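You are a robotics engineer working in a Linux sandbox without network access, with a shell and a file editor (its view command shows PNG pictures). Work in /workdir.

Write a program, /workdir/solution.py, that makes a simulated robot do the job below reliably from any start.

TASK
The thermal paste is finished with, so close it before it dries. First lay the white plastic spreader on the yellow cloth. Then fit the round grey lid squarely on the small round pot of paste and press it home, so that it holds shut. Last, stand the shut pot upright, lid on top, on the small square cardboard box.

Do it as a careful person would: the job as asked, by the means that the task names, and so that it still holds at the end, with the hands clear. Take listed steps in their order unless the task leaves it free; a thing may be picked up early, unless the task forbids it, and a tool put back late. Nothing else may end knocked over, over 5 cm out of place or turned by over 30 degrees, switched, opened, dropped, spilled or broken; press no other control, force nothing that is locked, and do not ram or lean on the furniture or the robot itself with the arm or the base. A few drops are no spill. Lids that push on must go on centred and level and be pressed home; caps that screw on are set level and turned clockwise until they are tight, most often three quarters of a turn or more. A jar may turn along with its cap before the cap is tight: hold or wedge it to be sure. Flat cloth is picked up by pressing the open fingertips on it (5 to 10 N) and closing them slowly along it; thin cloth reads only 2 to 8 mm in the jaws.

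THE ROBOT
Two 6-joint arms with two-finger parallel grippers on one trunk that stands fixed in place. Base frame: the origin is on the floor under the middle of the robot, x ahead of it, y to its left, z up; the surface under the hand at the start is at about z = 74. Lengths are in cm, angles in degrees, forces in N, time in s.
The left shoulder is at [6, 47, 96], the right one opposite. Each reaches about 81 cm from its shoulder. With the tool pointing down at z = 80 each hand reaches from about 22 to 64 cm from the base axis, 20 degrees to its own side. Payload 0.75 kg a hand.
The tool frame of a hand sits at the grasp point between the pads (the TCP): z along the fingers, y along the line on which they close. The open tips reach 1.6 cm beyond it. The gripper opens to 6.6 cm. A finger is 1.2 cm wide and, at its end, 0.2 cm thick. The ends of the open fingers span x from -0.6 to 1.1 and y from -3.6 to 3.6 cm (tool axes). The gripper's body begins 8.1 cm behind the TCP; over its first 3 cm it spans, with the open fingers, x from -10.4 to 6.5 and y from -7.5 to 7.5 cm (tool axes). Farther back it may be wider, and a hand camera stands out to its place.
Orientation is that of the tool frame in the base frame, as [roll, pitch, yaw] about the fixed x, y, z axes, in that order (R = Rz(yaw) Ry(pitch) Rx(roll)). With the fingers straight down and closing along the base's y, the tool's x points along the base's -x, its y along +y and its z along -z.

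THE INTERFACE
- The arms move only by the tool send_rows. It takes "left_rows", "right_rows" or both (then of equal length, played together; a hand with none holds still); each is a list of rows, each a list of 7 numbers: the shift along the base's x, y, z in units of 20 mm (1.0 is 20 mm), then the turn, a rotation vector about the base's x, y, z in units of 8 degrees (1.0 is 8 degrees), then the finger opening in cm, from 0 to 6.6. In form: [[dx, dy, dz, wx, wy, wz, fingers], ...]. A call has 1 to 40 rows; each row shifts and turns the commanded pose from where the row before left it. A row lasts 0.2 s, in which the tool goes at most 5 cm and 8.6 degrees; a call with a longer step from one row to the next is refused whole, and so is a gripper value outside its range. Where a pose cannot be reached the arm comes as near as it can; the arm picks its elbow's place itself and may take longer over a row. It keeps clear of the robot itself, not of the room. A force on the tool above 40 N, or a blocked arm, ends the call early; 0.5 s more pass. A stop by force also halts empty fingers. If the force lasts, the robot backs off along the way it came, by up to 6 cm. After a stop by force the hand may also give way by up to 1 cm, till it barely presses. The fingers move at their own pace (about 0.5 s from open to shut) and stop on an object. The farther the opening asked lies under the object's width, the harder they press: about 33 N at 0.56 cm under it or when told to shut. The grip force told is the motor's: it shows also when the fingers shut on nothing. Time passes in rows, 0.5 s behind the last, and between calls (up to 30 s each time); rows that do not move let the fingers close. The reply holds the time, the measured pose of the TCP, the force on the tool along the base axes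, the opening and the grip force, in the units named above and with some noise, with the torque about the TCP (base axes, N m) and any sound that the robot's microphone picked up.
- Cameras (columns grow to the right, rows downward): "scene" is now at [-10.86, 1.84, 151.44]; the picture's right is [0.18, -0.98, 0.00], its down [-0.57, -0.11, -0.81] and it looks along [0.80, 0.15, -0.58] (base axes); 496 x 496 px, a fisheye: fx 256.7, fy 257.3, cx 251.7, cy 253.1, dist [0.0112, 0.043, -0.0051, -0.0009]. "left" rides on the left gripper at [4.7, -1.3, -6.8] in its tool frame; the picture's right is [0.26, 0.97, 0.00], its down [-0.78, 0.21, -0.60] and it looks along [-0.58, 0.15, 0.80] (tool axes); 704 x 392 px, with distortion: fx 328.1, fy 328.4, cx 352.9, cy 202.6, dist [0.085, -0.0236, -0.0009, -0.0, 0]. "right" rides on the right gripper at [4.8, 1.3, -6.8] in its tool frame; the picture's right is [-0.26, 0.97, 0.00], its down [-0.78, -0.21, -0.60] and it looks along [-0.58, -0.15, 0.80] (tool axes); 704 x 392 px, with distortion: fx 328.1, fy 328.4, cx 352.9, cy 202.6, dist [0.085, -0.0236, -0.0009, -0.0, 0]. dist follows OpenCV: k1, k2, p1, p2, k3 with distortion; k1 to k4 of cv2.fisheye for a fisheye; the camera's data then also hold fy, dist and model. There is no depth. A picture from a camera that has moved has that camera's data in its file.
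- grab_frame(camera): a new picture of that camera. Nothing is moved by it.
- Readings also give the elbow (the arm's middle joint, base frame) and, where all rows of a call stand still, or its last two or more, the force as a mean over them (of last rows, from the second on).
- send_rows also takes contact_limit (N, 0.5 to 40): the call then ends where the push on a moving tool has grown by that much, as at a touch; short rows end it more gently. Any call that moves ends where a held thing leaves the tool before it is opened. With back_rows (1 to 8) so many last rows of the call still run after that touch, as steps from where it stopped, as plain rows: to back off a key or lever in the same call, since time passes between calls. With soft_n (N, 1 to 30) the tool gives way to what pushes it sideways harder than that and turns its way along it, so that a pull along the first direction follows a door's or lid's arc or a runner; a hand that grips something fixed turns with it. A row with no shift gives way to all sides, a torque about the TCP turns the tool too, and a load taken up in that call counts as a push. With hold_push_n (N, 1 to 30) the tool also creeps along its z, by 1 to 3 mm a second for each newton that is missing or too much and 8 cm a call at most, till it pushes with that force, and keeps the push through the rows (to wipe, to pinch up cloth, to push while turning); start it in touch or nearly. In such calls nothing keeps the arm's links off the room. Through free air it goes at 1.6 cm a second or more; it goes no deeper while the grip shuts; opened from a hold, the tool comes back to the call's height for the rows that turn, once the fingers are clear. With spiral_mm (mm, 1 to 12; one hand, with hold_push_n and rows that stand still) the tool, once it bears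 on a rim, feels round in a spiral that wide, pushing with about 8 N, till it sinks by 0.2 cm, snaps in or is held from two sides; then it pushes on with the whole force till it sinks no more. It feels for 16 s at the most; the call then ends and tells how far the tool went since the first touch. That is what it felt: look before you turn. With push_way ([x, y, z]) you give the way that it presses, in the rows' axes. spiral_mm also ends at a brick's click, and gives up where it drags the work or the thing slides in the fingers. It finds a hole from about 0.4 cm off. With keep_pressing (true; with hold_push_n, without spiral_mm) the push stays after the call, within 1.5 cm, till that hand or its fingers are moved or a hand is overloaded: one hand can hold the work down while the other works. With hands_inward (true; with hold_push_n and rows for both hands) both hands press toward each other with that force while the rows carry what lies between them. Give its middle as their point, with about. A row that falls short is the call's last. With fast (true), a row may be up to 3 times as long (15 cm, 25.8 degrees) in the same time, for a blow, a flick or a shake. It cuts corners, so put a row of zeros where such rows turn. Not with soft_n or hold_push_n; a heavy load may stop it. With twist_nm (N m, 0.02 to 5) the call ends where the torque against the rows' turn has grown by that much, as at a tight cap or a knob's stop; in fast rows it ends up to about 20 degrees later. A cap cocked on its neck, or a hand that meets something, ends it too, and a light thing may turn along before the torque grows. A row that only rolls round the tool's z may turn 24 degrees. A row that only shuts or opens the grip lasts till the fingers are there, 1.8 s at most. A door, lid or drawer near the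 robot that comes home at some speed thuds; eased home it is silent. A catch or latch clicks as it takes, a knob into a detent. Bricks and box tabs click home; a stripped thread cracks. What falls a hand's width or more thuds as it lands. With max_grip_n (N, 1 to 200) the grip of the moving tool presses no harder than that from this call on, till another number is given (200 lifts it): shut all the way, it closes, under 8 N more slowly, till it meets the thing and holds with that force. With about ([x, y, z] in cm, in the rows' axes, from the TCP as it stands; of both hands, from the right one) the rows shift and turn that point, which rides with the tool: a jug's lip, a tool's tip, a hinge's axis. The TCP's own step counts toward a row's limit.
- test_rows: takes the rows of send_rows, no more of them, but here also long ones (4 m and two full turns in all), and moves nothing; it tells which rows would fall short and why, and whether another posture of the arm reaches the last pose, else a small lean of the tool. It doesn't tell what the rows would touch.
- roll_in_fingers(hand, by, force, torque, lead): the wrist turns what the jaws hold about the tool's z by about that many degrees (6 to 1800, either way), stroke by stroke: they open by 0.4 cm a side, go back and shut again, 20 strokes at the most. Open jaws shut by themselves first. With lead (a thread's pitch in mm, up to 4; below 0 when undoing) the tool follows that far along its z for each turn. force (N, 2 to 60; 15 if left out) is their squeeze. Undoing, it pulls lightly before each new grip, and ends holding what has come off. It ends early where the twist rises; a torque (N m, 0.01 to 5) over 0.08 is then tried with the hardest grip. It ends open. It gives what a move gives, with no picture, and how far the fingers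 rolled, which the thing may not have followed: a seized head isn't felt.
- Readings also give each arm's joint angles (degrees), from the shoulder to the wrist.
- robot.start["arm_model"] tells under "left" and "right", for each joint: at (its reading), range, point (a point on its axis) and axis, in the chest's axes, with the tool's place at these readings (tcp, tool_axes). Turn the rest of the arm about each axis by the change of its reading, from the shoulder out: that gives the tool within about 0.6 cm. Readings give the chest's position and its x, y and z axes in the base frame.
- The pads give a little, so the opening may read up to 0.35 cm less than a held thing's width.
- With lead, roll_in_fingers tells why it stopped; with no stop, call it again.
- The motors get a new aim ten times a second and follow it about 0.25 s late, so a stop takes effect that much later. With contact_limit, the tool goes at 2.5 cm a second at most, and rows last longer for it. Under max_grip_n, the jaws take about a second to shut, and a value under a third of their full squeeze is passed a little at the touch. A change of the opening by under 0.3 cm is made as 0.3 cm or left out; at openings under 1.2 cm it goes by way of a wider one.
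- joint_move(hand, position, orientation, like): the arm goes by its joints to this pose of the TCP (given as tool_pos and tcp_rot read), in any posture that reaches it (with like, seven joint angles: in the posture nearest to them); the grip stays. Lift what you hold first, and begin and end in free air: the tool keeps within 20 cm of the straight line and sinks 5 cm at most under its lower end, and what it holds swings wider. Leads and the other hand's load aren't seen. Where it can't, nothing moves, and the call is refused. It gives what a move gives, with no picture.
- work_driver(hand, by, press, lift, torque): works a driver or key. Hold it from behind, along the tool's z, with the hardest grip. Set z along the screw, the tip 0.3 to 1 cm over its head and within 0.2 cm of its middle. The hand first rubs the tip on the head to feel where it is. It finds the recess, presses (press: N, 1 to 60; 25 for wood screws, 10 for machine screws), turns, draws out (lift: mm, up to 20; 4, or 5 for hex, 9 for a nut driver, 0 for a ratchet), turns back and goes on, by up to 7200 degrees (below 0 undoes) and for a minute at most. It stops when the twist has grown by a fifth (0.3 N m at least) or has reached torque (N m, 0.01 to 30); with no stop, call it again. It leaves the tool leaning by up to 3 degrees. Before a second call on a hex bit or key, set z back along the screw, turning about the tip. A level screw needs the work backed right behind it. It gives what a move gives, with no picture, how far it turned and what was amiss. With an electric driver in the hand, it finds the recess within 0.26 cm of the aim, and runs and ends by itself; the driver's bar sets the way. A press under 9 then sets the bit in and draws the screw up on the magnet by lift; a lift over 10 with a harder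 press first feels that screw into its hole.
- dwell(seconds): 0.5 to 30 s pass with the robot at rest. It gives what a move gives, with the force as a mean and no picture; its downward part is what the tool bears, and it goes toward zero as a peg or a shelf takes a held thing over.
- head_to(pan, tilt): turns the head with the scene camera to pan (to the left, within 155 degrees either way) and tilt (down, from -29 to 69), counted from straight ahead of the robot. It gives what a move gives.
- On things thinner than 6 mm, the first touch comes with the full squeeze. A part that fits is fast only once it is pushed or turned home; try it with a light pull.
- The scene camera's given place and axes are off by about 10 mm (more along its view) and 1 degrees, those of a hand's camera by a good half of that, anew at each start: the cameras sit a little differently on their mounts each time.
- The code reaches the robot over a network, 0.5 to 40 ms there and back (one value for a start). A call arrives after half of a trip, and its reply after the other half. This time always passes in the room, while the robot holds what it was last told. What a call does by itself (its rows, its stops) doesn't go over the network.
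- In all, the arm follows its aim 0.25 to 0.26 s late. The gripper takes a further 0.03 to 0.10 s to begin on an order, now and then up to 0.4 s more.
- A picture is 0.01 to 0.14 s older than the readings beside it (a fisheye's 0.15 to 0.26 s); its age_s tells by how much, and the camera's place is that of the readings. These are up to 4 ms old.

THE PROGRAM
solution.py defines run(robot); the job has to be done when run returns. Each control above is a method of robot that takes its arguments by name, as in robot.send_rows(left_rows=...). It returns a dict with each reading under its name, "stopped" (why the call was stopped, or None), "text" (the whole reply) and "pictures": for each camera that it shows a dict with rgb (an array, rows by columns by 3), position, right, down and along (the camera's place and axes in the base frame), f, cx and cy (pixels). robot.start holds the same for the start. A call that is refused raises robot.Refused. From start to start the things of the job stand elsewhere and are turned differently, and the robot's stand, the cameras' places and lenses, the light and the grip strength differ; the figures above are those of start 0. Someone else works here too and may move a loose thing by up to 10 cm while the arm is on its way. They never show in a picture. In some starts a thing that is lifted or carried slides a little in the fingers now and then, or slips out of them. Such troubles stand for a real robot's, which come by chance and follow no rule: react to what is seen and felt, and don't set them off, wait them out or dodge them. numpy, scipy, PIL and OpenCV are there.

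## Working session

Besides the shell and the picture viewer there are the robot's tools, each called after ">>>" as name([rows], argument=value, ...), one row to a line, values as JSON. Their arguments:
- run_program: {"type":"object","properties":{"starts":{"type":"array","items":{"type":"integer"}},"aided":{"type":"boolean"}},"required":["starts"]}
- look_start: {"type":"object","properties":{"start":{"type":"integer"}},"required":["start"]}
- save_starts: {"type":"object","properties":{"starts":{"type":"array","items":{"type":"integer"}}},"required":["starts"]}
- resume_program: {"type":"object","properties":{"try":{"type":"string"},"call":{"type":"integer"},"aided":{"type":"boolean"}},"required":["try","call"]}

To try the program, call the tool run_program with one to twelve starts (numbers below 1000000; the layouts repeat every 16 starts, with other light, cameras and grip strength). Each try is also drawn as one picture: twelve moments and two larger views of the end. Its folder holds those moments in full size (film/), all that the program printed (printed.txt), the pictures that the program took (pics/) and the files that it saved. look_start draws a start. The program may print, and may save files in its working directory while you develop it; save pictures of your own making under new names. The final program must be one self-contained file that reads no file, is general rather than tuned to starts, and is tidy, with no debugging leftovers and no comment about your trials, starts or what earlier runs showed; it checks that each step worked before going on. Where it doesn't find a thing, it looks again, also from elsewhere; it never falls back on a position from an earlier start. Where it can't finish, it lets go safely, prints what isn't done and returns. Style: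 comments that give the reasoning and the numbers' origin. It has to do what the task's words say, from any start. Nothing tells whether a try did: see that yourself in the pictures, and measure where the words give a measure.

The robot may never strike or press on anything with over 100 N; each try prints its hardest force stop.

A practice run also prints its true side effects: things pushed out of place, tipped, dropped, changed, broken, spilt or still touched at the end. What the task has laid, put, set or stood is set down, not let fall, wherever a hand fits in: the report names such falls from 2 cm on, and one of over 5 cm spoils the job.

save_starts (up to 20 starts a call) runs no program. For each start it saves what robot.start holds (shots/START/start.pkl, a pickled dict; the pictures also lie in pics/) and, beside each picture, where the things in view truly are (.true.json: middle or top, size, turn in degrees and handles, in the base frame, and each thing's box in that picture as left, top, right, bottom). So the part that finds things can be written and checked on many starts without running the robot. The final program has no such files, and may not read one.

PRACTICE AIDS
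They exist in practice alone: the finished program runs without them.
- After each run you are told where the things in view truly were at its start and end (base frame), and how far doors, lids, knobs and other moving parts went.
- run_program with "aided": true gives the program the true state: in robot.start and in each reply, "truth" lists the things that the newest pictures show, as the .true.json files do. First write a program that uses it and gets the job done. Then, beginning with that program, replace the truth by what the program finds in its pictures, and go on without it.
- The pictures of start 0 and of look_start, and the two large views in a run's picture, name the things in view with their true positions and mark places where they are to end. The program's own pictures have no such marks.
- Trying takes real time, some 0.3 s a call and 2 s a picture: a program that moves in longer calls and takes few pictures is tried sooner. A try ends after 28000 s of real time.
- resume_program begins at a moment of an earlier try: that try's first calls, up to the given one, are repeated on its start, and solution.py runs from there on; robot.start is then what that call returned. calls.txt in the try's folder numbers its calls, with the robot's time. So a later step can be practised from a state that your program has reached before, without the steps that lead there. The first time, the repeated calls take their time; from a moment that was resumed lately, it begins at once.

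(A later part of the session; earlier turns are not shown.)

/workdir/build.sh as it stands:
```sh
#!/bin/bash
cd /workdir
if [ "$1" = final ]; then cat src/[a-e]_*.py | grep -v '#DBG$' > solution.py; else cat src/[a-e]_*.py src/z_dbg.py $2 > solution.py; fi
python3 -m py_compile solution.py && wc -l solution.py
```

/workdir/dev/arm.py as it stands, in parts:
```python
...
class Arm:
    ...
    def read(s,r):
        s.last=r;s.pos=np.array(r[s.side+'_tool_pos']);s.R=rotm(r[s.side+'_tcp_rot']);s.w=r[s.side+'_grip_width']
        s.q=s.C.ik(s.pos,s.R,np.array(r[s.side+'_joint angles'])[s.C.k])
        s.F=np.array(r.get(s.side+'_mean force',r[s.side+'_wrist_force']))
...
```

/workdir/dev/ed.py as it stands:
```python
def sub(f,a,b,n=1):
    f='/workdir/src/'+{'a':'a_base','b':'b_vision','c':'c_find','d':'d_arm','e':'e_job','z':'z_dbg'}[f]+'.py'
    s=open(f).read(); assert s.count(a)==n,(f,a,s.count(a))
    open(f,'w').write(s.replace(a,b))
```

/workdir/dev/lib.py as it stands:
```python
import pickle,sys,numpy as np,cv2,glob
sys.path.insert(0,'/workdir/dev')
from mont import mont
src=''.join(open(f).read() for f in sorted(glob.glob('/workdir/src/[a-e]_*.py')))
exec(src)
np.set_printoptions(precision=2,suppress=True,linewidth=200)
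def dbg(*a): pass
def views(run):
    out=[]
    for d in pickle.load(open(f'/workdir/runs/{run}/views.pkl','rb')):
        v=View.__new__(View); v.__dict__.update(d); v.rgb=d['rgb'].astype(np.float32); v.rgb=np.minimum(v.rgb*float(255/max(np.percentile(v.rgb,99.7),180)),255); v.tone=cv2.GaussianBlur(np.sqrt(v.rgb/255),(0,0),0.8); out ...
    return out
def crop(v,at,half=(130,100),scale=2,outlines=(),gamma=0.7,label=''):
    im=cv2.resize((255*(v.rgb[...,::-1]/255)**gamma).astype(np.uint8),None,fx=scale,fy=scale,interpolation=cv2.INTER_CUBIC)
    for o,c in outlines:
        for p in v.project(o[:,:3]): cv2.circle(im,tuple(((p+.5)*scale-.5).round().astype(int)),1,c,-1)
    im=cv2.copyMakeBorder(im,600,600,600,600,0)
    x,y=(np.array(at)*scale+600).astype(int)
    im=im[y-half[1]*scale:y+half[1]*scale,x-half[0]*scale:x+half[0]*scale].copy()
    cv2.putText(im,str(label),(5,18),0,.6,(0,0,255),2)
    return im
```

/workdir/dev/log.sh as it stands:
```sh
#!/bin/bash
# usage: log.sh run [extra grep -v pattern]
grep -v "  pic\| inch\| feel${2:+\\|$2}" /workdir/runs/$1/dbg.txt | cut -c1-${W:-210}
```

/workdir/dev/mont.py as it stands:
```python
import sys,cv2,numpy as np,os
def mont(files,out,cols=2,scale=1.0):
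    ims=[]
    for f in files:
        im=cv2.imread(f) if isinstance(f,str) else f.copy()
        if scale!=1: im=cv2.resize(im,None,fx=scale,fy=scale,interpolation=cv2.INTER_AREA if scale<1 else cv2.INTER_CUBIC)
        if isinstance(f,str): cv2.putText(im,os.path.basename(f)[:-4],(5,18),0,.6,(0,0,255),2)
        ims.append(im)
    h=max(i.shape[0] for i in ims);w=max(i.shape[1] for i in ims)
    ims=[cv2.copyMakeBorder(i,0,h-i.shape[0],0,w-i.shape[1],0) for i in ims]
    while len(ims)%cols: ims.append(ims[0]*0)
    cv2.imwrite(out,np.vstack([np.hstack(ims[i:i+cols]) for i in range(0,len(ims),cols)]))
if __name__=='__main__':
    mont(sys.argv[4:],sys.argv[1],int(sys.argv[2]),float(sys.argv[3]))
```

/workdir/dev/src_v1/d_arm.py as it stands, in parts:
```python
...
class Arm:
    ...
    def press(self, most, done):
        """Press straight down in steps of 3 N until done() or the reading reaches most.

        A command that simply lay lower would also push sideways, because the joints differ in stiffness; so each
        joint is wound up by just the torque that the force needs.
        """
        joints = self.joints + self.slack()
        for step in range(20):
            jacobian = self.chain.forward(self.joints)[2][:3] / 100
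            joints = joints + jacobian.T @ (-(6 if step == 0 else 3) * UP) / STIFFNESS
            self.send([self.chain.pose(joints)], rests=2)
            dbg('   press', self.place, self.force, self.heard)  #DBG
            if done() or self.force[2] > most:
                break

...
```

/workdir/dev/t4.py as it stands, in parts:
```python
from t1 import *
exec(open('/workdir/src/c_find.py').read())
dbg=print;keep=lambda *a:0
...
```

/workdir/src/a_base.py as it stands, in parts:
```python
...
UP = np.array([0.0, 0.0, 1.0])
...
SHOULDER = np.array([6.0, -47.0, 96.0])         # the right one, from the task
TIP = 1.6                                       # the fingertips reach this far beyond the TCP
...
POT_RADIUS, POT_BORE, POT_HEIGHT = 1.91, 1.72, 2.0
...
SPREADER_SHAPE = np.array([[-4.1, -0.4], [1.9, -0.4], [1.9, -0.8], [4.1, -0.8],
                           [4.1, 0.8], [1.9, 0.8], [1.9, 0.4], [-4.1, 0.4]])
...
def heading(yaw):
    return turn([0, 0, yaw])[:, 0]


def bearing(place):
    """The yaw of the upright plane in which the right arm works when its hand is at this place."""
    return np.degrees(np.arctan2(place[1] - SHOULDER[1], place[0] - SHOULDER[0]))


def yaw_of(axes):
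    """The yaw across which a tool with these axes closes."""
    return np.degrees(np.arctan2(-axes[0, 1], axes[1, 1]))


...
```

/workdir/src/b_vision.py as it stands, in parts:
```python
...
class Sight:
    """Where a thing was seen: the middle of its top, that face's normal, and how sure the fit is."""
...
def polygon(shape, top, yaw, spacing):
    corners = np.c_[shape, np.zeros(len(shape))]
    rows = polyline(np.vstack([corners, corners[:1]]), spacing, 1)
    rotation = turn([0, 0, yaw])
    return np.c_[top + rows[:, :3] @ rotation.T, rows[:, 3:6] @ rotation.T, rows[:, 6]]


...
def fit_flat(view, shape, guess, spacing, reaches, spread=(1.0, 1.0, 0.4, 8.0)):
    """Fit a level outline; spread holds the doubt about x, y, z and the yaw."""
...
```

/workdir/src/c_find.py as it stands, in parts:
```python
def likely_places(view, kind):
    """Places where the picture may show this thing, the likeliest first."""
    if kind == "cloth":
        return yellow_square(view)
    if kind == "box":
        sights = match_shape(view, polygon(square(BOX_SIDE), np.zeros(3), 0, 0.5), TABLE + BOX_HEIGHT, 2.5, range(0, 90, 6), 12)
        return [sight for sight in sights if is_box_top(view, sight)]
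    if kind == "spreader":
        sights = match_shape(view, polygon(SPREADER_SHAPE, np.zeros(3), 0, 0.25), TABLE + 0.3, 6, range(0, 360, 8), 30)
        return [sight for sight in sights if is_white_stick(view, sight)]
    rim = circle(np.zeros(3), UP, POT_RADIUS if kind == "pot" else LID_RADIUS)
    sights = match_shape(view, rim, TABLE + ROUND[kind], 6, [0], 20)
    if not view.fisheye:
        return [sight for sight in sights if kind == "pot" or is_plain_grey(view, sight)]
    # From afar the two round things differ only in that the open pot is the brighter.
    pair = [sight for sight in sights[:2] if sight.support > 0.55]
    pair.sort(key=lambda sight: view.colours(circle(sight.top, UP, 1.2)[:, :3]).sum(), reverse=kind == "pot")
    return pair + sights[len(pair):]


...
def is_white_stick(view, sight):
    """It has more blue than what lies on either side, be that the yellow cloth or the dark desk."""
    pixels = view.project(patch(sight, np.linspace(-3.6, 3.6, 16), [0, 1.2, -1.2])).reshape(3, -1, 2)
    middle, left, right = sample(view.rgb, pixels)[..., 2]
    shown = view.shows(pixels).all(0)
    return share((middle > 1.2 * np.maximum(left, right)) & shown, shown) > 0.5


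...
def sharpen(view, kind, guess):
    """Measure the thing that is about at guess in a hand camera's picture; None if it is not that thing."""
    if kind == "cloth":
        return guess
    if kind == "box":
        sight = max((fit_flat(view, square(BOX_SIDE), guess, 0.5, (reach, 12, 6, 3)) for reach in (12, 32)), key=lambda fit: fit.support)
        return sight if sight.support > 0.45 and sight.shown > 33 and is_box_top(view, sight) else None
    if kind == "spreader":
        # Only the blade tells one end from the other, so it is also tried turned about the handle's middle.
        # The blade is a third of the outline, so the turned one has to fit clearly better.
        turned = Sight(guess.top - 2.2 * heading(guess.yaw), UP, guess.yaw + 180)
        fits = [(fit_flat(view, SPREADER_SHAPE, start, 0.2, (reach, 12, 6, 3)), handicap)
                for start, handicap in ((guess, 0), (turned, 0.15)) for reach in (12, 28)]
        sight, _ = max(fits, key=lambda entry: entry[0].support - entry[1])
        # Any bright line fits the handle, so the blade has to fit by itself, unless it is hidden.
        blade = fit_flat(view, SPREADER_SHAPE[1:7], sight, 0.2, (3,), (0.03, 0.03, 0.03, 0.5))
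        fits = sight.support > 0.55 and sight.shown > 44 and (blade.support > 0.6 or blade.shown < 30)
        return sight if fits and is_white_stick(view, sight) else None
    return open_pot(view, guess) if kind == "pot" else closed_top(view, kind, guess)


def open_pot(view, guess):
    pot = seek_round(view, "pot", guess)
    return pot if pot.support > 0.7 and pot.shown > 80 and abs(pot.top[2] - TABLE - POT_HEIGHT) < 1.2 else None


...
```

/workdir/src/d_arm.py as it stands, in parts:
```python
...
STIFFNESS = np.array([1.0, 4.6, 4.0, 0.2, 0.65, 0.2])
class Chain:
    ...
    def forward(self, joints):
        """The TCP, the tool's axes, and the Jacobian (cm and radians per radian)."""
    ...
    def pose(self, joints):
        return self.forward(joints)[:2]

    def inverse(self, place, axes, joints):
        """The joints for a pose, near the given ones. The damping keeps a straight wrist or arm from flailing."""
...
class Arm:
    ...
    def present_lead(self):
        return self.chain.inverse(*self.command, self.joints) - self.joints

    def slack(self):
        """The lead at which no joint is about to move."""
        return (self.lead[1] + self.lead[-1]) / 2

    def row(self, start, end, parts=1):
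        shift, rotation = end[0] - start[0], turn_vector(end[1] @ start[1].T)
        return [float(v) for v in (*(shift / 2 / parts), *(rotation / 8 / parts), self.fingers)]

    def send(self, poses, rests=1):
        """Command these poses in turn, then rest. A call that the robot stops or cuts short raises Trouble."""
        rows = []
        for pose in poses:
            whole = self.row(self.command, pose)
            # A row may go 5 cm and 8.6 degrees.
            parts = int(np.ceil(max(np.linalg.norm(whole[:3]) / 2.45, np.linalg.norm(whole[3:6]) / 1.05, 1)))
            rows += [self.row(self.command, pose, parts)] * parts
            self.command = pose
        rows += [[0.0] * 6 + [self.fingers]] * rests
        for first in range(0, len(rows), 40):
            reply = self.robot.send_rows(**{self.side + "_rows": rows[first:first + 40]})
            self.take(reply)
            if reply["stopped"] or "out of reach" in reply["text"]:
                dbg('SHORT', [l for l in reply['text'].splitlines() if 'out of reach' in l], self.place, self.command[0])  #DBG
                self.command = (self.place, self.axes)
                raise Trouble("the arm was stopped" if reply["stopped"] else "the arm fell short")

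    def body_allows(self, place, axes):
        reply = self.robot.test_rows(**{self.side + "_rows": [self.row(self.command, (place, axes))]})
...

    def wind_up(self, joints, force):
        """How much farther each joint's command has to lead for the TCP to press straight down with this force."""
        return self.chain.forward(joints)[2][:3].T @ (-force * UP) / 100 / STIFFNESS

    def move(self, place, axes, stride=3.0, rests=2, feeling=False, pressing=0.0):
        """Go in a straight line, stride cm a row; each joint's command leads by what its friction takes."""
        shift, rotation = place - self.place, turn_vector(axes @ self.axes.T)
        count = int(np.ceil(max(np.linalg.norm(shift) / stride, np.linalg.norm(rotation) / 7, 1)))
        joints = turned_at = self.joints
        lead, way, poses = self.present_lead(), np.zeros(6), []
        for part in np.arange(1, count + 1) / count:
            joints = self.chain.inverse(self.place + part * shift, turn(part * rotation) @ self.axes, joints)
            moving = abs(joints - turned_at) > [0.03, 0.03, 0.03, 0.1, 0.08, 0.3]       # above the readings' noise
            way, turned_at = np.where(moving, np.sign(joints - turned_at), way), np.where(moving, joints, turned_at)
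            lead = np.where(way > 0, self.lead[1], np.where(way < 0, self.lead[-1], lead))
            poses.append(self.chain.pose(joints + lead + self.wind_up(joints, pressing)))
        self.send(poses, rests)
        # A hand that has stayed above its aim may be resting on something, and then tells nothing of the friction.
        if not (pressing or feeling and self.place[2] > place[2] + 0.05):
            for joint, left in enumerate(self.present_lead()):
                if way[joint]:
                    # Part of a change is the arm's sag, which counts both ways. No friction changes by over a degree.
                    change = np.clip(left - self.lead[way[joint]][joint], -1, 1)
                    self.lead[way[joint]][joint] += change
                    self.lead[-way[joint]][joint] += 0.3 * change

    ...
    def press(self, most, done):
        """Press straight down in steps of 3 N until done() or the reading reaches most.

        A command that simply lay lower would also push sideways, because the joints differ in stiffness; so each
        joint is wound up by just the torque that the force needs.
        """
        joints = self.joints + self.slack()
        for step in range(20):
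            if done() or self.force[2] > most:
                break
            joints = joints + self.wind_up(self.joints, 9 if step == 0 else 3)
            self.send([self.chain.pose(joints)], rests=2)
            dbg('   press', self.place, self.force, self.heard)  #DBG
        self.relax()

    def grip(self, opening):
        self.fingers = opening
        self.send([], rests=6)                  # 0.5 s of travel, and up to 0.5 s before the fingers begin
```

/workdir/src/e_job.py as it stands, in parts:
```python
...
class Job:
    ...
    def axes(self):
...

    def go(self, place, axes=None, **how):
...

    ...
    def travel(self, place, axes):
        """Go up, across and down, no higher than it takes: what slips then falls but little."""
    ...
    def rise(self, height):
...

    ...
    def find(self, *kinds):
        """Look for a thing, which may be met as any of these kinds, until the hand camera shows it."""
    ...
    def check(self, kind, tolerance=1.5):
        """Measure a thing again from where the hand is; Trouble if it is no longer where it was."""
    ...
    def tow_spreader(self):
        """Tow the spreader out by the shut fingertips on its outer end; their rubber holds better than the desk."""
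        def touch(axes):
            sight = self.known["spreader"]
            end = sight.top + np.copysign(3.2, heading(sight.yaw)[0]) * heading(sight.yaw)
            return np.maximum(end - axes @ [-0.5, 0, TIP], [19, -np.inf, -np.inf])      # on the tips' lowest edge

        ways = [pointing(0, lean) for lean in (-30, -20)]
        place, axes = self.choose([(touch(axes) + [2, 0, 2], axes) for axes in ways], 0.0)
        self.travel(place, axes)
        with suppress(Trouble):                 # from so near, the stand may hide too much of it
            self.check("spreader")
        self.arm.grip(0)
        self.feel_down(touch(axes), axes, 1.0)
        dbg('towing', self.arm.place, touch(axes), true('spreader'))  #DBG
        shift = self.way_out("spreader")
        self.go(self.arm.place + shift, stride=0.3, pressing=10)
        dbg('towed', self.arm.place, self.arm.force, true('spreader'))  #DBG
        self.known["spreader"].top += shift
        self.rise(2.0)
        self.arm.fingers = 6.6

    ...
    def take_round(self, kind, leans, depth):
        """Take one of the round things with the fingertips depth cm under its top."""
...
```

View /workdir/pics/m.png

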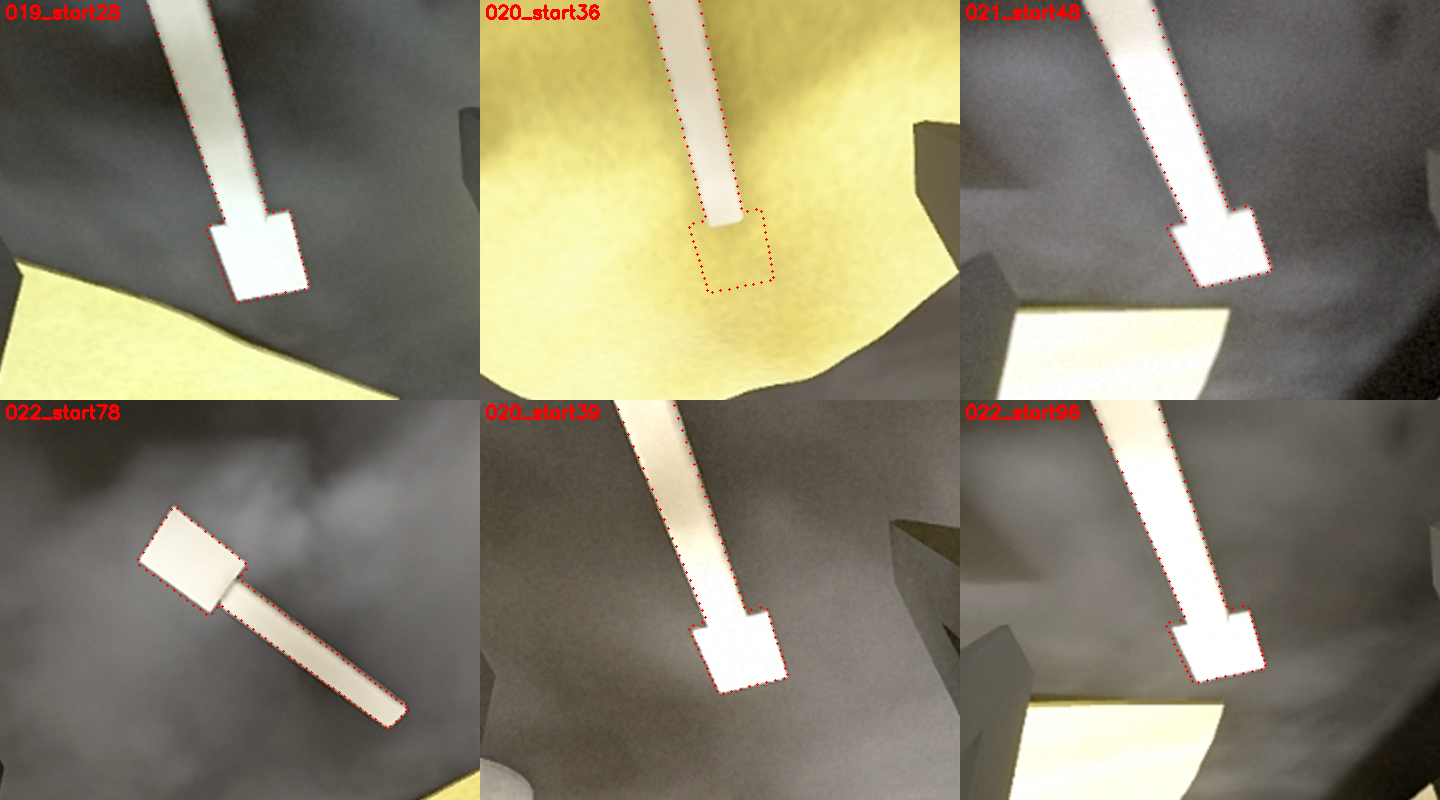

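```bash
cd /workdir/dev && python3 - <<'EOF'
from ed import sub
sub('c','(3,), (0.03, 0.03, 0.03, 0.5))','(4, 2), (0.2, 0.2, 0.3, 3.0))')
sub('b','(~lengthwise).sum()) >= 4','(~lengthwise).sum()) >= 3')
EOF
python3 s3.py
```

```text
019_start29 5 [ 37.53 -21.02  75.02] 0.87 Sight(top=array([ 38.  , -21.21,  74.8 ]), normal=array([0., 0., 1.]), yaw=np.float64(163.15381668912457), support=np.float64(0.8472222222222222), shown=np.int64(72))
019_start31 4 [ 30.14 -20.55  75.01] 0.63 Sight(top=array([ 29.34, -20.51,  75.08]), normal=array([0., 0., 1.]), yaw=np.float64(538.2228862242596), support=np.float64(0.9830508474576272), shown=np.int64(59))
020_start36 7 [29.58  5.62 74.23] 0.66 None
020_start39 4 [ 31.01 -11.49  74.38] 0.88 Sight(top=array([ 31.57, -11.85,  73.83]), normal=array([0., 0., 1.]), yaw=np.float64(331.8669593261648), support=np.float64(0.8877551020408163), shown=np.int64(98))
020_start39 5 [ 31.25 -11.45  74.51] 0.78 Sight(top=array([ 31.72, -11.76,  74.06]), normal=array([0., 0., 1.]), yaw=np.float64(331.7739504445897), support=np.float64(0.6326530612244898), shown=np.int64(98))
5 175 41
4 8 [(0, array([ 81.5, -24.4,  74.1]), 263, np.float64(0.7)), (1, array([ 81.7, -21.3,  74.2]), 262, np.float64(0.72))]
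8 13 [(0, array([ 81.6, -24.6,  74.1]), 262, np.float64(0.72)), (2, array([ 83.2, -12. ,  74.1]), 83, np.float64(0.74)), (3, array([ 81.9, -21.2,  74.2]), 262, np.float64(0.67)), (4, array([ 82.3, -18.3,  74.2]), 263, np.float64(0.68)), (5, array([ 82.6, -16.1,  74.2]), 263, np.float64(0.67))]
9 5 [(0, array([ 79.9, -14. ,  74.3]), 262, np.float64(0.73)), (2, array([ 79.5, -17.8,  74.2]), 262, np.float64(0.72)), (3, array([ 79.4, -20.3,  74.2]), 262, np.float64(0.68))]
12 1 [(0, array([73.4, 14.7, 74.1]), 82, np.float64(0.56))]
14 1 [(0, array([ 16.8, -10.1,  75.1]), 288, np.float64(0.68))]
15 5 [(1, array([71.5, 12.9, 74.2]), 80, np.float64(0.62)), (2, array([72.3, 19.2, 73.9]), 86, np.float64(0.69)), (3, array([80.2, 15.6, 74.2]), 265, np.float64(0.78))]
16 1 [(0, array([72.7, 19. , 74.1]), 266, np.float64(0.76))]
18 8 [(2, array([ 82.1, -20.6,  74. ]), 263, np.float64(0.7))]
26 8 [(2, array([ 81.9, -18.6,  74.3]), 264, np.float64(0.69)), (3, array([ 81.8, -21.3,  74.1]), 263, np.float64(0.72))]
28 7 [(2, array([ 82.4, -18. ,  74.3]), 262, np.float64(0.68))]
29 6 [(0, array([ 80.3, -13.7,  74.1]), 262, np.float64(0.74)), (3, array([ 79.6, -18.9,  74.2]), 262, np.float64(0.69))]
```

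```bash
cd /workdir/dev && python3 - <<'EOF'
from ed import sub
sub('c','''        return [sight for sight in sights if is_white_stick(view, sight)]''','''        # Glints on the things at the desk's back look like it, but lie beyond where the hand could take it.
        return [sight for sight in sights if np.linalg.norm(sight.top - SHOULDER) < 75 and is_white_stick(view, sight)]''')
EOF
cd ..; ./build.sh
```

```text
1480 solution.py
```

>>> resume_program(try="runs/022_start78", call=32, aided=true)

```text
start 78: the program ran to its end; ended at 136 s after 66 calls; force stops 0; side effects: none; picture: runs/028_start78/film.png
truly, at the start (base frame, cm): paste spreader middle [26.8, -11.5, 74.2], turned -75.0 degrees; yellow lint-free cloth middle [30.5, 3.7, 74.1], its own corners [[22.3, -4.6, 74.1], [37.7, -4.5, 74.1], [38.2, 11.0, 74.1], [22.8, 10.9, 74.1]], 100% lying open; pot of thermal paste middle [25.9, -20.6, 74.9], turned 122.0 degrees; boxed cooler middle [56.4, -28.3, 78.5], turned 148.0 degrees; lid of the paste pot middle [36.0, -29.0, 74.3], turned 0.0 degrees; yellow-tagged hard disk middle [48.8, 7.5, 75.3], turned 90.0 degrees; network card middle [47.2, -49.9, 75.1], turned 0.0 degrees; white-tagged hard disk middle [48.8, 19.5, 75.3], turned 90.0 degrees; usb stick middle [56.0, -13.0, 74.4], turned 0.0 degrees; dusting brush middle [61.0, -51.7, 74.6], turned 90.0 degrees; eight gigabyte memory module middle [45.0, -65.0, 74.4], turned 0.0 degrees; green antistatic mat top [56.0, -53.0, 74.2], turned 0.0 degrees; monitor power button middle [82.2, -38.0, 85.4], slid to -0.0 (shut 0.0, open 0.2); test monitor middle [83.8, -19.5, 93.2], turned 0.0 degrees; bottle of cleaning alcohol middle [64.0, 28.0, 85.2], turned 0.0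 degrees
truly, at the end (base frame, cm): paste spreader middle [17.0, -11.9, 74.2], turned -71.0 degrees; yellow lint-free cloth middle [30.5, 3.7, 74.1], its own corners [[22.3, -4.6, 74.1], [37.7, -4.5, 74.1], [38.2, 11.0, 74.1], [22.8, 10.9, 74.1]], 100% lying open; pot of thermal paste middle [25.9, -20.6, 74.9], turned 122.0 degrees; boxed cooler middle [56.4, -28.3, 78.5], turned 148.0 degrees; lid of the paste pot middle [36.0, -29.0, 74.3], turned 0.0 degrees; bottle of cleaning alcohol trigger middle [60.9, 28.0, 92.0], turned to -0.0 degrees (shut 0.0, open 20.0); case screw middle [44.0, 51.9, 74.8], turned 0.0 degrees; usb stick middle [56.0, -13.0, 74.4], turned 0.0 degrees; yellow-tagged hard disk middle [48.8, 7.5, 75.3], turned 90.0 degrees; case screw middle [44.0, 54.2, 74.8], turned 51.0 degrees; case screw middle [46.0, 52.1, 74.8], turned 17.0 degrees; screw dish middle [46.0, 53.0, 74.9], turned 0.0 degrees; case screw middle [46.0, 54.0, 74.8], turned 68.0 degrees; case screw middle [48.0, 51.9, 74.8], turned 34.0 degrees; case screw middle [48.0, 54.2, 74.8], turned 85.0 degrees; white-tagged hard disk middle [48.8, 19.5, 75.3], turned 90.0 degrees
truly, parts that move: monitor power button slides from 0 (shut) to 2 (open) mm: -0 at the start, -0 to -0 on the way, -0 at the end; bottle of cleaning alcohol trigger turns from 0 (shut) to 20 (open) degrees: -0 at the start, -0 to -0 on the way, -0 at the end; dock erase button slides from 0 (shut) to 2 (open) mm: -0 at the start, -0 to -0 on the way, -0 at the end
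Trying again, since the arm fell short.
Trying again, since the arm fell short.
Trying again, since the arm fell short.
Trying again, since the arm fell short.
Trying again, since the arm fell short.
Trying again, since the arm fell short.
Not done: the spreader is not on the cloth; the pot is not shut; the pot is not on the box.
```

```bash
cd /workdir && W=190 dev/log.sh 028_start78 "held\|press \|pot below\|  no " | head -70
```

```text
   46 == prepare
   57   saw cloth [29.78  4.94 74.  ] yaw 78 slant 0.0 s 0.98 tilt [0. 0. 0.] Tcloth[30.5, 3.7, 74.1]
   57 choose [27.89  0.92 79.03] [  8.56 -13.33  65.01] () room 1.50
   66 calib [-1.06 -0.34  1.05  0.22  0.41 -0.28] 1.00
   72   saw box [ 56.2  -27.26  83.35] yaw 56 slant 0.0 s 0.76 tilt [0. 0. 0.] Tbox[56.4, -28.3, 78.5]0
   72 == take_spreader
  110   saw spreader [ 16.67 -10.12  75.04] yaw 288 slant 0.0 s 0.66 tilt [0. 0. 0.] Tspreader[17.0, -11.9, 74.2]0
  110 around 0.00 Tcloth[30.5, 3.7, 74.1]
  110 choose [ 21.   -13.17  78.68] [ 0. 30.  0.] () room 1.50
  114   saw spreader [ 17.2  -11.11  74.43] yaw 286 slant 0.0 s 0.63 tilt [0. 0. 0.] Tspreader[17.0, -11.9, 74.2]0
  118 SHORT ["right hand out of reach, approached as far as the arm can: row 4 (row 4: the arm would meet the robot's body; short by 0.4 cm and 0.0 degrees)"] [ 19.23 -14.5   77.36] [ 18.08 
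  118 TROUBLE the arm fell short
  122 SHORT ["right hand out of reach, approached as far as the arm can: row 1 (row 1: the arm would meet the robot's body; short by 0.8 cm and 1.0 degrees)"] [ 19.17 -14.53  77.26] [ 18.76 
  122 == take_spreader
  123 SHORT ["right hand out of reach, approached as far as the arm can: row 1 (row 1: the arm would meet the robot's body; short by 0.9 cm and 1.0 degrees)"] [ 19.16 -14.54  77.25] [ 18.72 
  123 TROUBLE the arm fell short
  125 SHORT ["right hand out of reach, approached as far as the arm can: row 1 (row 1: the arm would meet the robot's body; short by 0.9 cm and 1.0 degrees)"] [ 19.13 -14.57  77.23] [ 18.7  
  125 == take_spreader
  126 SHORT ["right hand out of reach, approached as far as the arm can: row 1 (row 1: the arm would meet the robot's body; short by 0.9 cm and 1.0 degrees)"] [ 19.12 -14.57  77.23] [ 18.68 
  126 TROUBLE the arm fell short
  128 SHORT ["right hand out of reach, approached as far as the arm can: row 1 (row 1: the arm would meet the robot's body; short by 0.9 cm and 1.0 degrees)"] [ 19.1  -14.59  77.2 ] [ 18.66 
  128 == take_spreader
  128 SHORT ["right hand out of reach, approached as far as the arm can: row 1 (row 1: the arm would meet the robot's body; short by 0.9 cm and 1.0 degrees)"] [ 19.09 -14.6   77.2 ] [ 18.65 
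  128 TROUBLE the arm fell short
  130 SHORT ["right hand out of reach, approached as far as the arm can: row 1 (row 1: the arm would meet the robot's body; short by 0.9 cm and 1.0 degrees)"] [ 19.07 -14.61  77.18] [ 18.65 
  130 == take_spreader
  131 SHORT ["right hand out of reach, approached as far as the arm can: row 1 (row 1: the arm would meet the robot's body; short by 1.0 cm and 1.0 degrees)"] [ 19.08 -14.62  77.15] [ 18.62 
  131 TROUBLE the arm fell short
  133 SHORT ["right hand out of reach, approached as far as the arm can: row 1 (row 1: the arm would meet the robot's body; short by 0.8 cm and 1.0 degrees)"] [ 19.06 -14.63  77.14] [ 18.63 
  133 == take_spreader
  134 SHORT ["right hand out of reach, approached as far as the arm can: row 1 (row 1: the arm would meet the robot's body; short by 1.0 cm and 1.0 degrees)"] [ 19.06 -14.63  77.13] [ 18.61 
  134 TROUBLE the arm fell short
  136 SHORT ["right hand out of reach, approached as far as the arm can: row 1 (row 1: the arm would meet the robot's body; short by 0.8 cm and 1.0 degrees)"] [ 19.05 -14.64  77.12] [ 18.6  
```

```bash
cd /workdir/dev && python3 - <<'EOF'
from ed import sub
sub('a','''def pointing(yaw''','''def spin_of(place, axes):
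    """How far the wrist's last joint is rolled from the middle of its range in this pose."""
    return (yaw_of(axes) - bearing(place) + 180) % 360 - 180


def pointing(yaw''')
sub('a','''    return np.array([place[0], place[1], z])
''','''    return np.array([place[0], place[1], z])


def beyond_x(place, x):
    return np.array([max(place[0], x), place[1], place[2]])
''')
sub('d','''        spin = (yaw_of(axes) - bearing(place) + 180) % 360 - 180
        joints = self.inverse(place, axes, [bearing(place), 20, 100, 0, 45, -spin])''','''        joints = self.inverse(place, axes, [bearing(place), 20, 100, 0, 45, -spin_of(place, axes)])''')
sub('d','''        reply = self.robot.test_rows(**{self.side + "_rows": [self.row(self.command, (place, axes))]})
        return "fall short" not in reply["text"]''','''        """Whether the robot's stand leaves room to come down to this pose; the commands lead by up to a centimetre."""
        high, low = (place + [-1, 0, 3], axes), (place + [-1, 0, -1], axes)
        reply = self.robot.test_rows(**{self.side + "_rows": [self.row(self.command, high), self.row(high, low)]})
        return "robot's body" not in reply["text"]''')
sub('e','''                # The robot keeps its commands clear of its stand, and they lead the hand by up to a centimetre.
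                if room > 0.4 and self.arm.body_allows(pose[0] - [1.0, 0, 1.0], self.eye.tilt.T @ pose[1]):''',
'''                if room > 0.4 and self.arm.body_allows(pose[0], self.eye.tilt.T @ pose[1]):''')
sub('e','''    tcp = place - axes @ (camera + distance * ray)
    return np.maximum(tcp, [25, -np.inf, -np.inf])      # nearer than this the hand meets the robot's stand
''','''    return beyond_x(place - axes @ (camera + distance * ray), CLEAR_OF_STAND)
''')
sub('e','''# The robot's stand reaches over the desk to x = 18. It keeps the TCP beyond x = 19 if the fingers point back at it
# and beyond 22 to 25 otherwise (by test_rows), so things that lie nearer than this are first fetched out.
CORNERED = {"spreader": 23.0, "pot": 25.0}
''','''# The robot's stand reaches over the desk to x = 18. By test_rows, it keeps the TCP beyond x = 22 to 25 as the hand
# is turned, and beyond 18.3 if the fingers point back at it. Things that lie nearer are first fetched out that way.
CLEAR_OF_STAND, SPREADER_CORNERED, BACKWARDS = 25.0, 23.0, 178.0
''')
sub('e','CORNERED["spreader"]','SPREADER_CORNERED')
sub('e','sight.top[0] < CORNERED["pot"]','sight.top[0] < CLEAR_OF_STAND')
sub('e','CORNERED["pot"] - 1','CLEAR_OF_STAND - 1')
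sub('e','[pointing(0, -45)] * int(place[0] < 23)','[pointing(BACKWARDS)] * int(place[0] < SPREADER_CORNERED)')
sub('e','''        start, was = self.arm.place, self.axes()
        rotation''','''        start, was = self.arm.place, self.axes()
        swing = spin_of(place, axes) + bearing(place) - spin_of(start, was) - bearing(start)
        if abs(swing) > 165:
            # The shorter way round might run the wrist's last joint into its stop.
            self.travel(beyond_x(start + 4 * UP, CLEAR_OF_STAND), pointing(yaw_of(was) + swing / 2))
            start, was = self.arm.place, self.axes()
        rotation''')
sub('e','''            self.rise(2.0)
        if not self.held:
            self.arm.grip(6.6)''','''            self.go(beyond_x(self.arm.place + 2 * UP, CLEAR_OF_STAND - 2), stride=1.0)
        if not self.held:
            self.arm.grip(6.6)''')
sub('e','''(np.maximum(self.first[kind], [29, -np.inf, -np.inf]) - self.known[kind].top)''','''(beyond_x(self.first[kind], CLEAR_OF_STAND + 4) - self.known[kind].top)''')
sub('e','''            return np.maximum(end - axes @ [-0.5, 0, TIP], [19, -np.inf, -np.inf])      # on the tips' lowest edge

        ways = [pointing(0, lean) for lean in (-30, -20)]
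''','''            # The tips' lowest edge touches, as near to the stand as the robot has not refused to go.
            return beyond_x(end - axes @ [0.5, 0, TIP], 18.8 + 0.3 * self.troubles)

        ways = [pointing(BACKWARDS, lean) for lean in (35, 25)]
''')
sub('e','''        with suppress(Trouble):                 # from so near, the stand may hide too much of it
            self.check("spreader")
''','''        with suppress(Trouble):                 # from so near, the fingers may hide too much of it
            self.check("spreader", 3.0)
''')
sub('e','self.take_round("pot", (-20, -30), POT_HEIGHT - 0.5)','self.take_round("pot", (15, 25), POT_HEIGHT - 0.5)')
EOF
cd ..; ./build.sh
```

```text
1494 solution.py
```

>>> resume_program(try="runs/022_start78", call=32, aided=true)

```text
start 78: the program ran to its end; ended at 276 s after 171 calls; force stops 5, the hardest at 40 N; side effects: none; picture: runs/029_start78/film.png
truly, at the start (base frame, cm): paste spreader middle [26.8, -11.5, 74.2], turned -75.0 degrees; yellow lint-free cloth middle [30.5, 3.7, 74.1], its own corners [[22.3, -4.6, 74.1], [37.7, -4.5, 74.1], [38.2, 11.0, 74.1], [22.8, 10.9, 74.1]], 100% lying open; pot of thermal paste middle [25.9, -20.6, 74.9], turned 122.0 degrees; boxed cooler middle [56.4, -28.3, 78.5], turned 148.0 degrees; lid of the paste pot middle [36.0, -29.0, 74.3], turned 0.0 degrees; yellow-tagged hard disk middle [48.8, 7.5, 75.3], turned 90.0 degrees; network card middle [47.2, -49.9, 75.1], turned 0.0 degrees; white-tagged hard disk middle [48.8, 19.5, 75.3], turned 90.0 degrees; usb stick middle [56.0, -13.0, 74.4], turned 0.0 degrees; dusting brush middle [61.0, -51.7, 74.6], turned 90.0 degrees; eight gigabyte memory module middle [45.0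, -65.0, 74.4], turned 0.0 degrees; green antistatic mat top [56.0, -53.0, 74.2], turned 0.0 degrees; monitor power button middle [82.2, -38.0, 85.4], slid to -0.0 (shut 0.0, open 0.2); test monitor middle [83.8, -19.5, 93.2], turned 0.0 degrees; bottle of cleaning alcohol middle [64.0, 28.0, 85.2], turned 0.0 degrees
truly, at the end (base frame, cm): paste spreader middle [17.0, -11.9, 74.2], turned -71.0 degrees; yellow lint-free cloth middle [30.5, 3.7, 74.1], its own corners [[22.3, -4.6, 74.1], [37.7, -4.5, 74.1], [38.2, 11.0, 74.1], [22.8, 10.9, 74.1]], 100% lying open; pot of thermal paste middle [25.9, -20.6, 74.9], turned 122.0 degrees; boxed cooler middle [56.4, -28.3, 78.5], turned 148.0 degrees; lid of the paste pot middle [36.0, -29.0, 74.3], turned 0.0 degrees; yellow-tagged hard disk middle [48.8, 7.5, 75.3], turned 90.0 degrees; bottle of cleaning alcohol trigger middle [60.9, 28.0, 92.0], turned to -0.0 degrees (shut 0.0, open 20.0); case screw middle [44.0, 51.9, 74.8], turned 0.0 degrees; case screw middle [44.0, 54.2, 74.8], turned 51.0 degrees; case screw middle [46.0, 52.1, 74.8], turned 17.0 degrees; screw dish middle [46.0, 53.0, 74.9], turned 0.0 degrees; case screw middle [46.0, 54.0, 74.8], turned 68.0 degrees; case screw middle [48.0, 51.9, 74.8], turned 34.0 degrees; case screw middle [48.0, 54.2, 74.8], turned 85.0 degrees; white-tagged hard disk middle [48.8, 19.5, 75.3], turned 90.0 degrees; bottle of cleaning alcohol middle [64.0, 28.0, 85.2], turned 0.0 degrees
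truly, parts that move: monitor power button slides from 0 (shut) to 2 (open) mm: -0 at the start, -0 to -0 on the way, -0 at the end; bottle of cleaning alcohol trigger turns from 0 (shut) to 20 (open) degrees: -0 at the start, -0 to -0 on the way, -0 at the end; dock erase button slides from 0 (shut) to 2 (open) mm: -0 at the start, -0 to -0 on the way, -0 at the end
Trying again, since the arm fell short.
Trying again, since the arm was stopped.
Trying again, since the arm was stopped.
Trying again, since the arm was stopped.
Trying again, since the arm was stopped.
Trying again, since the arm was stopped.
Not done: the spreader is not on the cloth; the pot is not shut; the pot is not on the box.
```

```bash
cd /workdir && W=230 dev/log.sh 029_start78 "held\|press \|pot below\|  no " | head -60
```

```text
   46 == prepare
   57   saw cloth [29.78  4.94 74.  ] yaw 78 slant 0.0 s 0.98 tilt [0. 0. 0.] Tcloth[30.5, 3.7, 74.1]
   57 choose [27.89  0.92 79.03] [  8.56 -13.33  65.01] () room 1.50
   66 calib [-1.06 -0.34  1.05  0.22  0.41 -0.28] 1.00
   72   saw box [ 56.2  -27.26  83.35] yaw 56 slant 0.0 s 0.76 tilt [0. 0. 0.] Tbox[56.4, -28.3, 78.5]0
   72 == take_spreader
  112   saw spreader [ 16.03 -10.04  75.21] yaw 288 slant 0.0 s 0.74 tilt [0. 0. 0.] Tspreader[17.0, -11.9, 74.2]0
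  112 around 0.00 Tcloth[30.5, 3.7, 74.1]
  112 choose [ 20.8  -13.1   78.81] [ 53.55  -0.93 169.85] () room 1.50
  116   saw spreader [ 16.88 -10.96  74.96] yaw 287 slant 0.0 s 0.66 tilt [0. 0. 0.] Tspreader[17.0, -11.9, 74.2]0
  120 SHORT ["right hand out of reach, approached as far as the arm can: row 3 (row 3: the arm would meet the robot's body; short by 0.4 cm and 1.0 degrees)"] [ 18.82 -14.58  78.73] [ 18.16 -14.37  77.13]
  120 TROUBLE the arm fell short
  128 == take_spreader
  130   saw spreader [ 16.33 -10.77  75.12] yaw 288 slant 0.0 s 0.69 tilt [0. 0. 0.] Tspreader[17.0, -11.9, 74.2]0
  130 around 0.00 Tcloth[30.5, 3.7, 74.1]
  130 choose [ 21.1  -13.84  78.72] [ 53.55  -0.93 169.85] () room 1.50
  134   saw spreader [17.16 -9.04 75.81] yaw 469 slant 0.0 s 0.96 tilt [0. 0. 0.] Tspreader[17.0, -11.9, 74.2]0
  145 SLID paste spreader [-0.19  0.01  3.44] [-0.37 -0.01  3.1 ] [17.0, -11.9, 74.2] 0 w 0.00
  146 towing [ 19.07 -11.99  76.28] [ 19.1  -12.09  77.4 ] Tspreader[17.0, -11.9, 74.2]0
  151 SLID paste spreader [-0.37 -0.01  3.1 ] [-3.37 -1.09  4.95] [17.0, -11.9, 74.2] 0 w 0.00
  151 STOP stopped in row 20 (right hand): the force on the tool passed its limit at 40 N (the readings are from after the stop); the commanded pose is now the measured one
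  151 SHORT [] [ 22.65 -12.83  76.27] [ 31.08 -14.44  74.07]
  151 TROUBLE the arm was stopped
  157 == take_spreader
  160   saw spreader [ 16.06 -10.66  74.96] yaw 288 slant 0.0 s 0.66 tilt [0. 0. 0.] Tspreader[17.0, -11.9, 74.2]0
  160 around 0.00 Tcloth[30.5, 3.7, 74.1]
  160 choose [ 21.4  -13.71  78.62] [ 38.54  -0.67 173.83] () room 1.50
  164   saw spreader [16.72 -9.03 75.66] yaw 468 slant 0.0 s 0.79 tilt [0. 0. 0.] Tspreader[17.0, -11.9, 74.2]0
  176 towing [ 19.45 -11.83  76.32] [ 19.4  -12.08  77.32] Tspreader[17.0, -11.9, 74.2]0
  180 SLID paste spreader [-1.21  0.1   3.18] [-3.63 -0.69  3.96] [17.0, -11.9, 74.2] 0 w 0.00
  180 STOP stopped in row 16 (right hand): the force on the tool passed its limit at 40 N (the readings are from after the stop); the commanded pose is now the measured one
  180 SHORT [] [ 22.   -12.46  76.21] [ 32.12 -14.21  74.72]
  180 TROUBLE the arm was stopped
  187 == take_spreader
  189   saw spreader [ 16.14 -10.64  75.06] yaw 288 slant 0.0 s 0.66 tilt [0. 0. 0.] Tspreader[17.0, -11.9, 74.2]0
  189 around 0.00 Tcloth[30.5, 3.7, 74.1]
  189 choose [ 21.7  -13.7   78.66] [ 53.55  -0.93 169.85] () room 1.50
  193   saw spreader [17.29 -9.01 75.87] yaw 468 slant 0.0 s 0.96 tilt [0. 0. 0.] Tspreader[17.0, -11.9, 74.2]0
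  206 towing [ 19.7  -11.94  76.46] [ 19.7  -12.06  77.47] Tspreader[17.0, -11.9, 74.2]0
  209 STOP stopped in row 14 (right hand): the force on the tool passed its limit at 40 N (the readings are from after the stop); the commanded pose is now the measured one
  209 SHORT [] [ 21.82 -12.71  76.25] [ 31.94 -14.54  74.63]
  209 TROUBLE the arm was stopped
  216 == take_spreader
  218   saw spreader [ 16.01 -10.66  74.91] yaw 288 slant 0.0 s 0.66 tilt [0. 0. 0.] Tspreader[17.0, -11.9, 74.2]0
  218 around 0.00 Tcloth[30.5, 3.7, 74.1]
  218 choose [ 22.   -13.71  78.57] [ 38.54  -0.67 173.83] () room 1.50
  222   saw spreader [16.9  -8.97 75.72] yaw 468 slant 0.0 s 0.78 tilt [0. 0. 0.] Tspreader[17.0, -11.9, 74.2]0
  235 towing [ 20.06 -11.95  76.26] [ 20.   -12.03  77.38] Tspreader[17.0, -11.9, 74.2]0
  241 STOP stopped in row 24 (right hand): the force on the tool passed its limit at 40 N (the readings are from after the stop); the commanded pose is now the measured one
  241 SHORT [] [ 24.53 -12.88  76.2 ] [ 32.42 -14.46  74.78]
  241 TROUBLE the arm was stopped
  247 == take_spreader
  250   saw spreader [ 16.09 -10.67  75.03] yaw 288 slant 0.0 s 0.66 tilt [0. 0. 0.] Tspreader[17.0, -11.9, 74.2]0
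  250 around 0.00 Tcloth[30.5, 3.7, 74.1]
  250 choose [ 22.3  -13.72  78.62] [ 53.55  -0.93 169.85] () room 1.50
  254   saw spreader [17.22 -8.96 75.84] yaw 468 slant 0.0 s 0.89 tilt [0. 0. 0.] Tspreader[17.0, -11.9, 74.2]0
  266 towing [ 20.22 -12.04  76.29] [ 20.3  -12.02  77.43] Tspreader[17.0, -11.9, 74.2]0
  270 STOP stopped in row 16 (right hand): the force on the tool passed its limit at 40 N (the readings are from after the stop); the commanded pose is now the measured one
  270 SHORT [] [ 22.89 -12.78  76.25] [ 32.52 -14.53  74.63]
  270 TROUBLE the arm was stopped
```

```bash
cd /workdir/dev && grep "pic" ../runs/029_start78/dbg.txt | awk '$1>110 && $1<136' | tr '\n' ';'; cat > s4.py <<'EOF'
from lib import *
V=views('029_start78')
idx=[i for i,v in enumerate(V) if 110<v.t<136]
S=[([16.03,-10.04,75.21],288),([16.88,-10.96,74.96],287),([16.33,-10.77,75.12],288),([17.16,-9.04,75.81],469)]
ims=[crop(V[i],(352,196),(352,196),1,[(polygon(SPREADER_SHAPE,np.array(t),y,0.2),(0,0,255))]) for i,(t,y) in zip(idx,S)]
cv2.imwrite('/workdir/pics/m.png',np.vstack([np.hstack(ims[:2]),np.hstack(ims[2:])]))
EOF
python3 s4.py; grep -n "" ../runs/029_start78/calls.txt | awk '$2>110 && $2<137' | tr '\n' ';'
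```

```text
  112   pic 13;  116   pic 14;  130   pic 15;  134   pic 16;73:73 111.8 s send_rows;74:74 111.8 s grab_frame;75:75 112.7 s test_rows;76:76 114.8 s send_rows;77:77 116.0 s send_rows;78:78 116.0 s grab_frame;79:79 119.3 s send_rows;80:80 120.5 s send_rows;81:81 121.8 s send_rows;82:82 123.7 s send_rows;83:83 125.6 s send_rows;84:84 127.7 s send_rows;85:85 130.0 s send_rows;86:86 130.0 s grab_frame;87:87 131.0 s test_rows;88:88 132.7 s send_rows;89:89 133.8 s send_rows;90:90 133.8 s grab_frame;91:91 136.1 s send_rows;
```

View /workdir/pics/m.png

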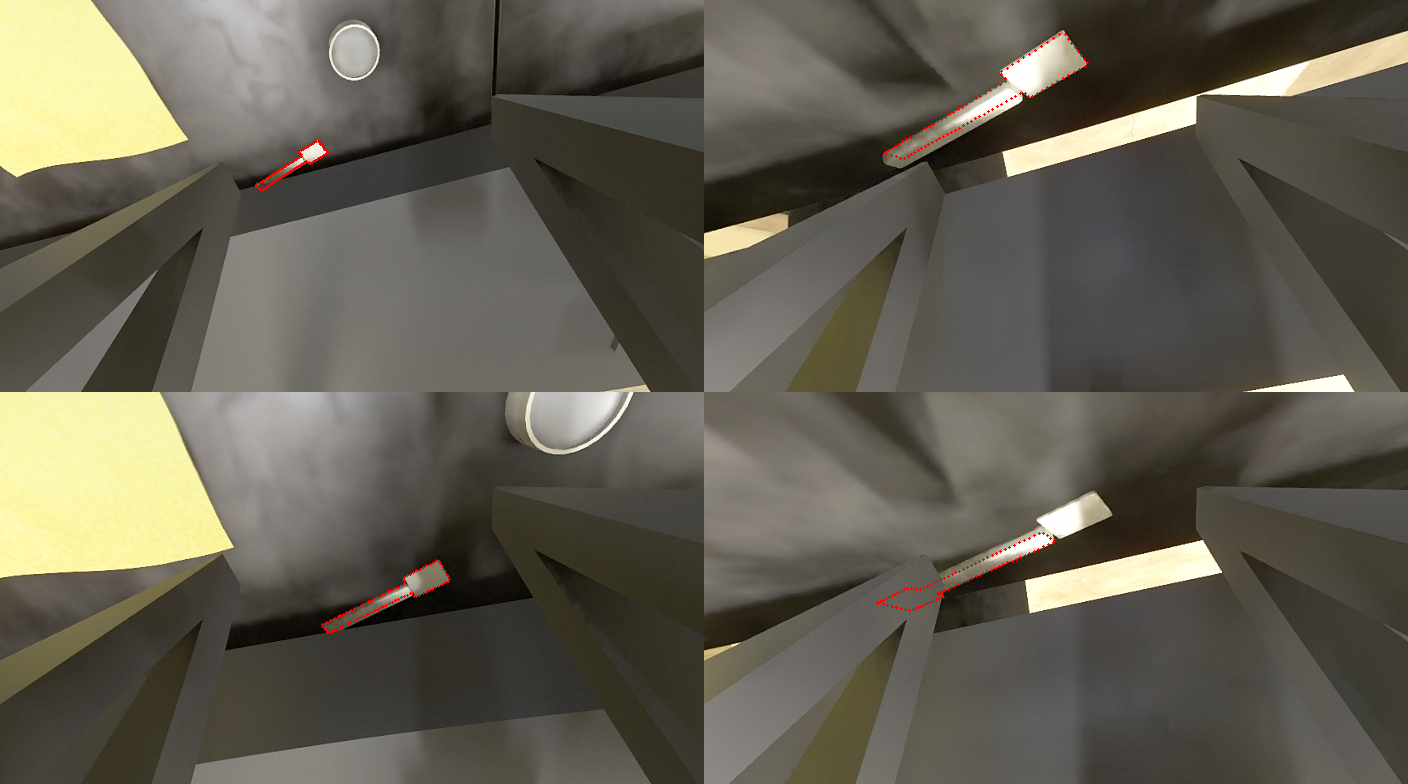

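```bash
cd /workdir/dev && python3 - <<'EOF'
from ed import sub
s=open('/workdir/src/c_find.py').read()
a=s.index('    if kind == "spreader":\n        # Only the blade'); b=s.index('    return open_pot(view, guess) if kind')
s=s[:a]+'''    if kind == "spreader":
        return white_spreader(view, guess)
'''+s[b:]
s=s.replace('''def open_pot(view, guess):''','''def white_spreader(view, guess):
    """Any bright line fits the handle; only the blade tells the spreader, and its one end from the other."""
    turned = Sight(guess.top - 2.2 * heading(guess.yaw), UP, guess.yaw + 180)       # about the handle's middle
    blade_hidden = []
    for start in (guess, turned):
        fits = [fit_flat(view, SPREADER_SHAPE, start, 0.2, (reach, 12, 6, 3)) for reach in (12, 28)]
        sight = max(fits, key=lambda fit: fit.support)
        if sight.support > 0.55 and sight.shown > 44 and is_white_stick(view, sight):
            blade = fit_flat(view, SPREADER_SHAPE[1:7], sight, 0.2, (4, 2), (0.2, 0.2, 0.3, 3.0))
            if blade.shown < 30:
                blade_hidden.append(sight)
            elif blade.support > 0.6:
                return sight
    return blade_hidden[0] if blade_hidden else None


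def open_pot(view, guess):''')
open('/workdir/src/c_find.py','w').write(s)
sub('d','''    def move(self, place, axes, stride=3.0, rests=2, feeling=False, pressing=0.0):''','''    def move(self, place, axes, stride=3.0, rests=2, feeling=False):''')
sub('d','''joints + lead + self.wind_up(joints, pressing)''','''joints + lead''')
sub('d','''(pressing or feeling and''','''(feeling and''')
sub('d','''    def wind_up(self, joints, force):
        """How much farther each joint's command has to lead for the TCP to press straight down with this force."""
        return self.chain.forward(joints)[2][:3].T @ (-force * UP) / 100 / STIFFNESS

''','')
sub('d','''            joints = joints + self.wind_up(self.joints, 9 if step == 0 else 3)
''','''            jacobian = self.chain.forward(self.joints)[2][:3] / 100
            joints = joints + jacobian.T @ (-(9 if step == 0 else 3) * UP) / STIFFNESS
''')
sub('d','def send(self, poses, rests=1):','def send(self, poses, rests=1, **how):')
sub('d','rows[first:first + 40]})','rows[first:first + 40]}, **how)')
sub('d','''    def grip(self, opening):''','''    def drag(self, shift):
        """Slide the fingertips over what they touch, 4 mm a row, while the robot keeps them lightly pressed down."""
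        place, axes = self.command
        steps = np.linspace(0, 1, int(np.linalg.norm(shift) / 0.4) + 2)
        self.send([(place + part * shift, axes) for part in steps], hold_push_n=3, push_way=[0, 0, -1])

    def grip(self, opening):''')
sub('e','self.go(self.arm.place + shift, stride=0.3, pressing=10)','self.arm.drag(shift)')
EOF
python3 s3.py | cut -c1-100 | head -8; cat > g2.py <<'EOF'

_ts = Job.take_spreader
def take_spreader(self):
    global SPREADER_CORNERED
    if not getattr(self, 'towed', 0):
        self.towed = 1
        self.find("spreader"); self.first["spreader"] = self.known["spreader"].top + [7, 0, 0]
        self.tow_spreader(); dbg('lead', self.arm.present_lead(), self.arm.slack()); return
    _ts(self)
    dbg('lead', self.arm.present_lead(), self.arm.slack())
Job.take_spreader = take_spreader
def tend_pot(self): self.stood = True
Job.tend_pot = tend_pot
EOF
cd ..; ./build.sh dev dev/g2.py
```

```text
019_start29 5 [ 37.53 -21.02  75.02] 0.87 Sight(top=array([ 38.  , -21.21,  74.8 ]), normal=array([0
019_start31 4 [ 30.14 -20.55  75.01] 0.63 Sight(top=array([ 29.34, -20.51,  75.08]), normal=array([0
020_start36 7 [29.58  5.62 74.23] 0.66 None
020_start39 4 [ 31.01 -11.49  74.38] 0.88 Sight(top=array([ 31.57, -11.85,  73.83]), normal=array([0
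020_start39 5 [ 31.25 -11.45  74.51] 0.78 Sight(top=array([ 31.72, -11.76,  74.06]), normal=array([0
5 175 41
14 1 [(0, array([ 16.8, -10.1,  75.1]), 288, np.float64(0.68))]
1517 solution.py
```

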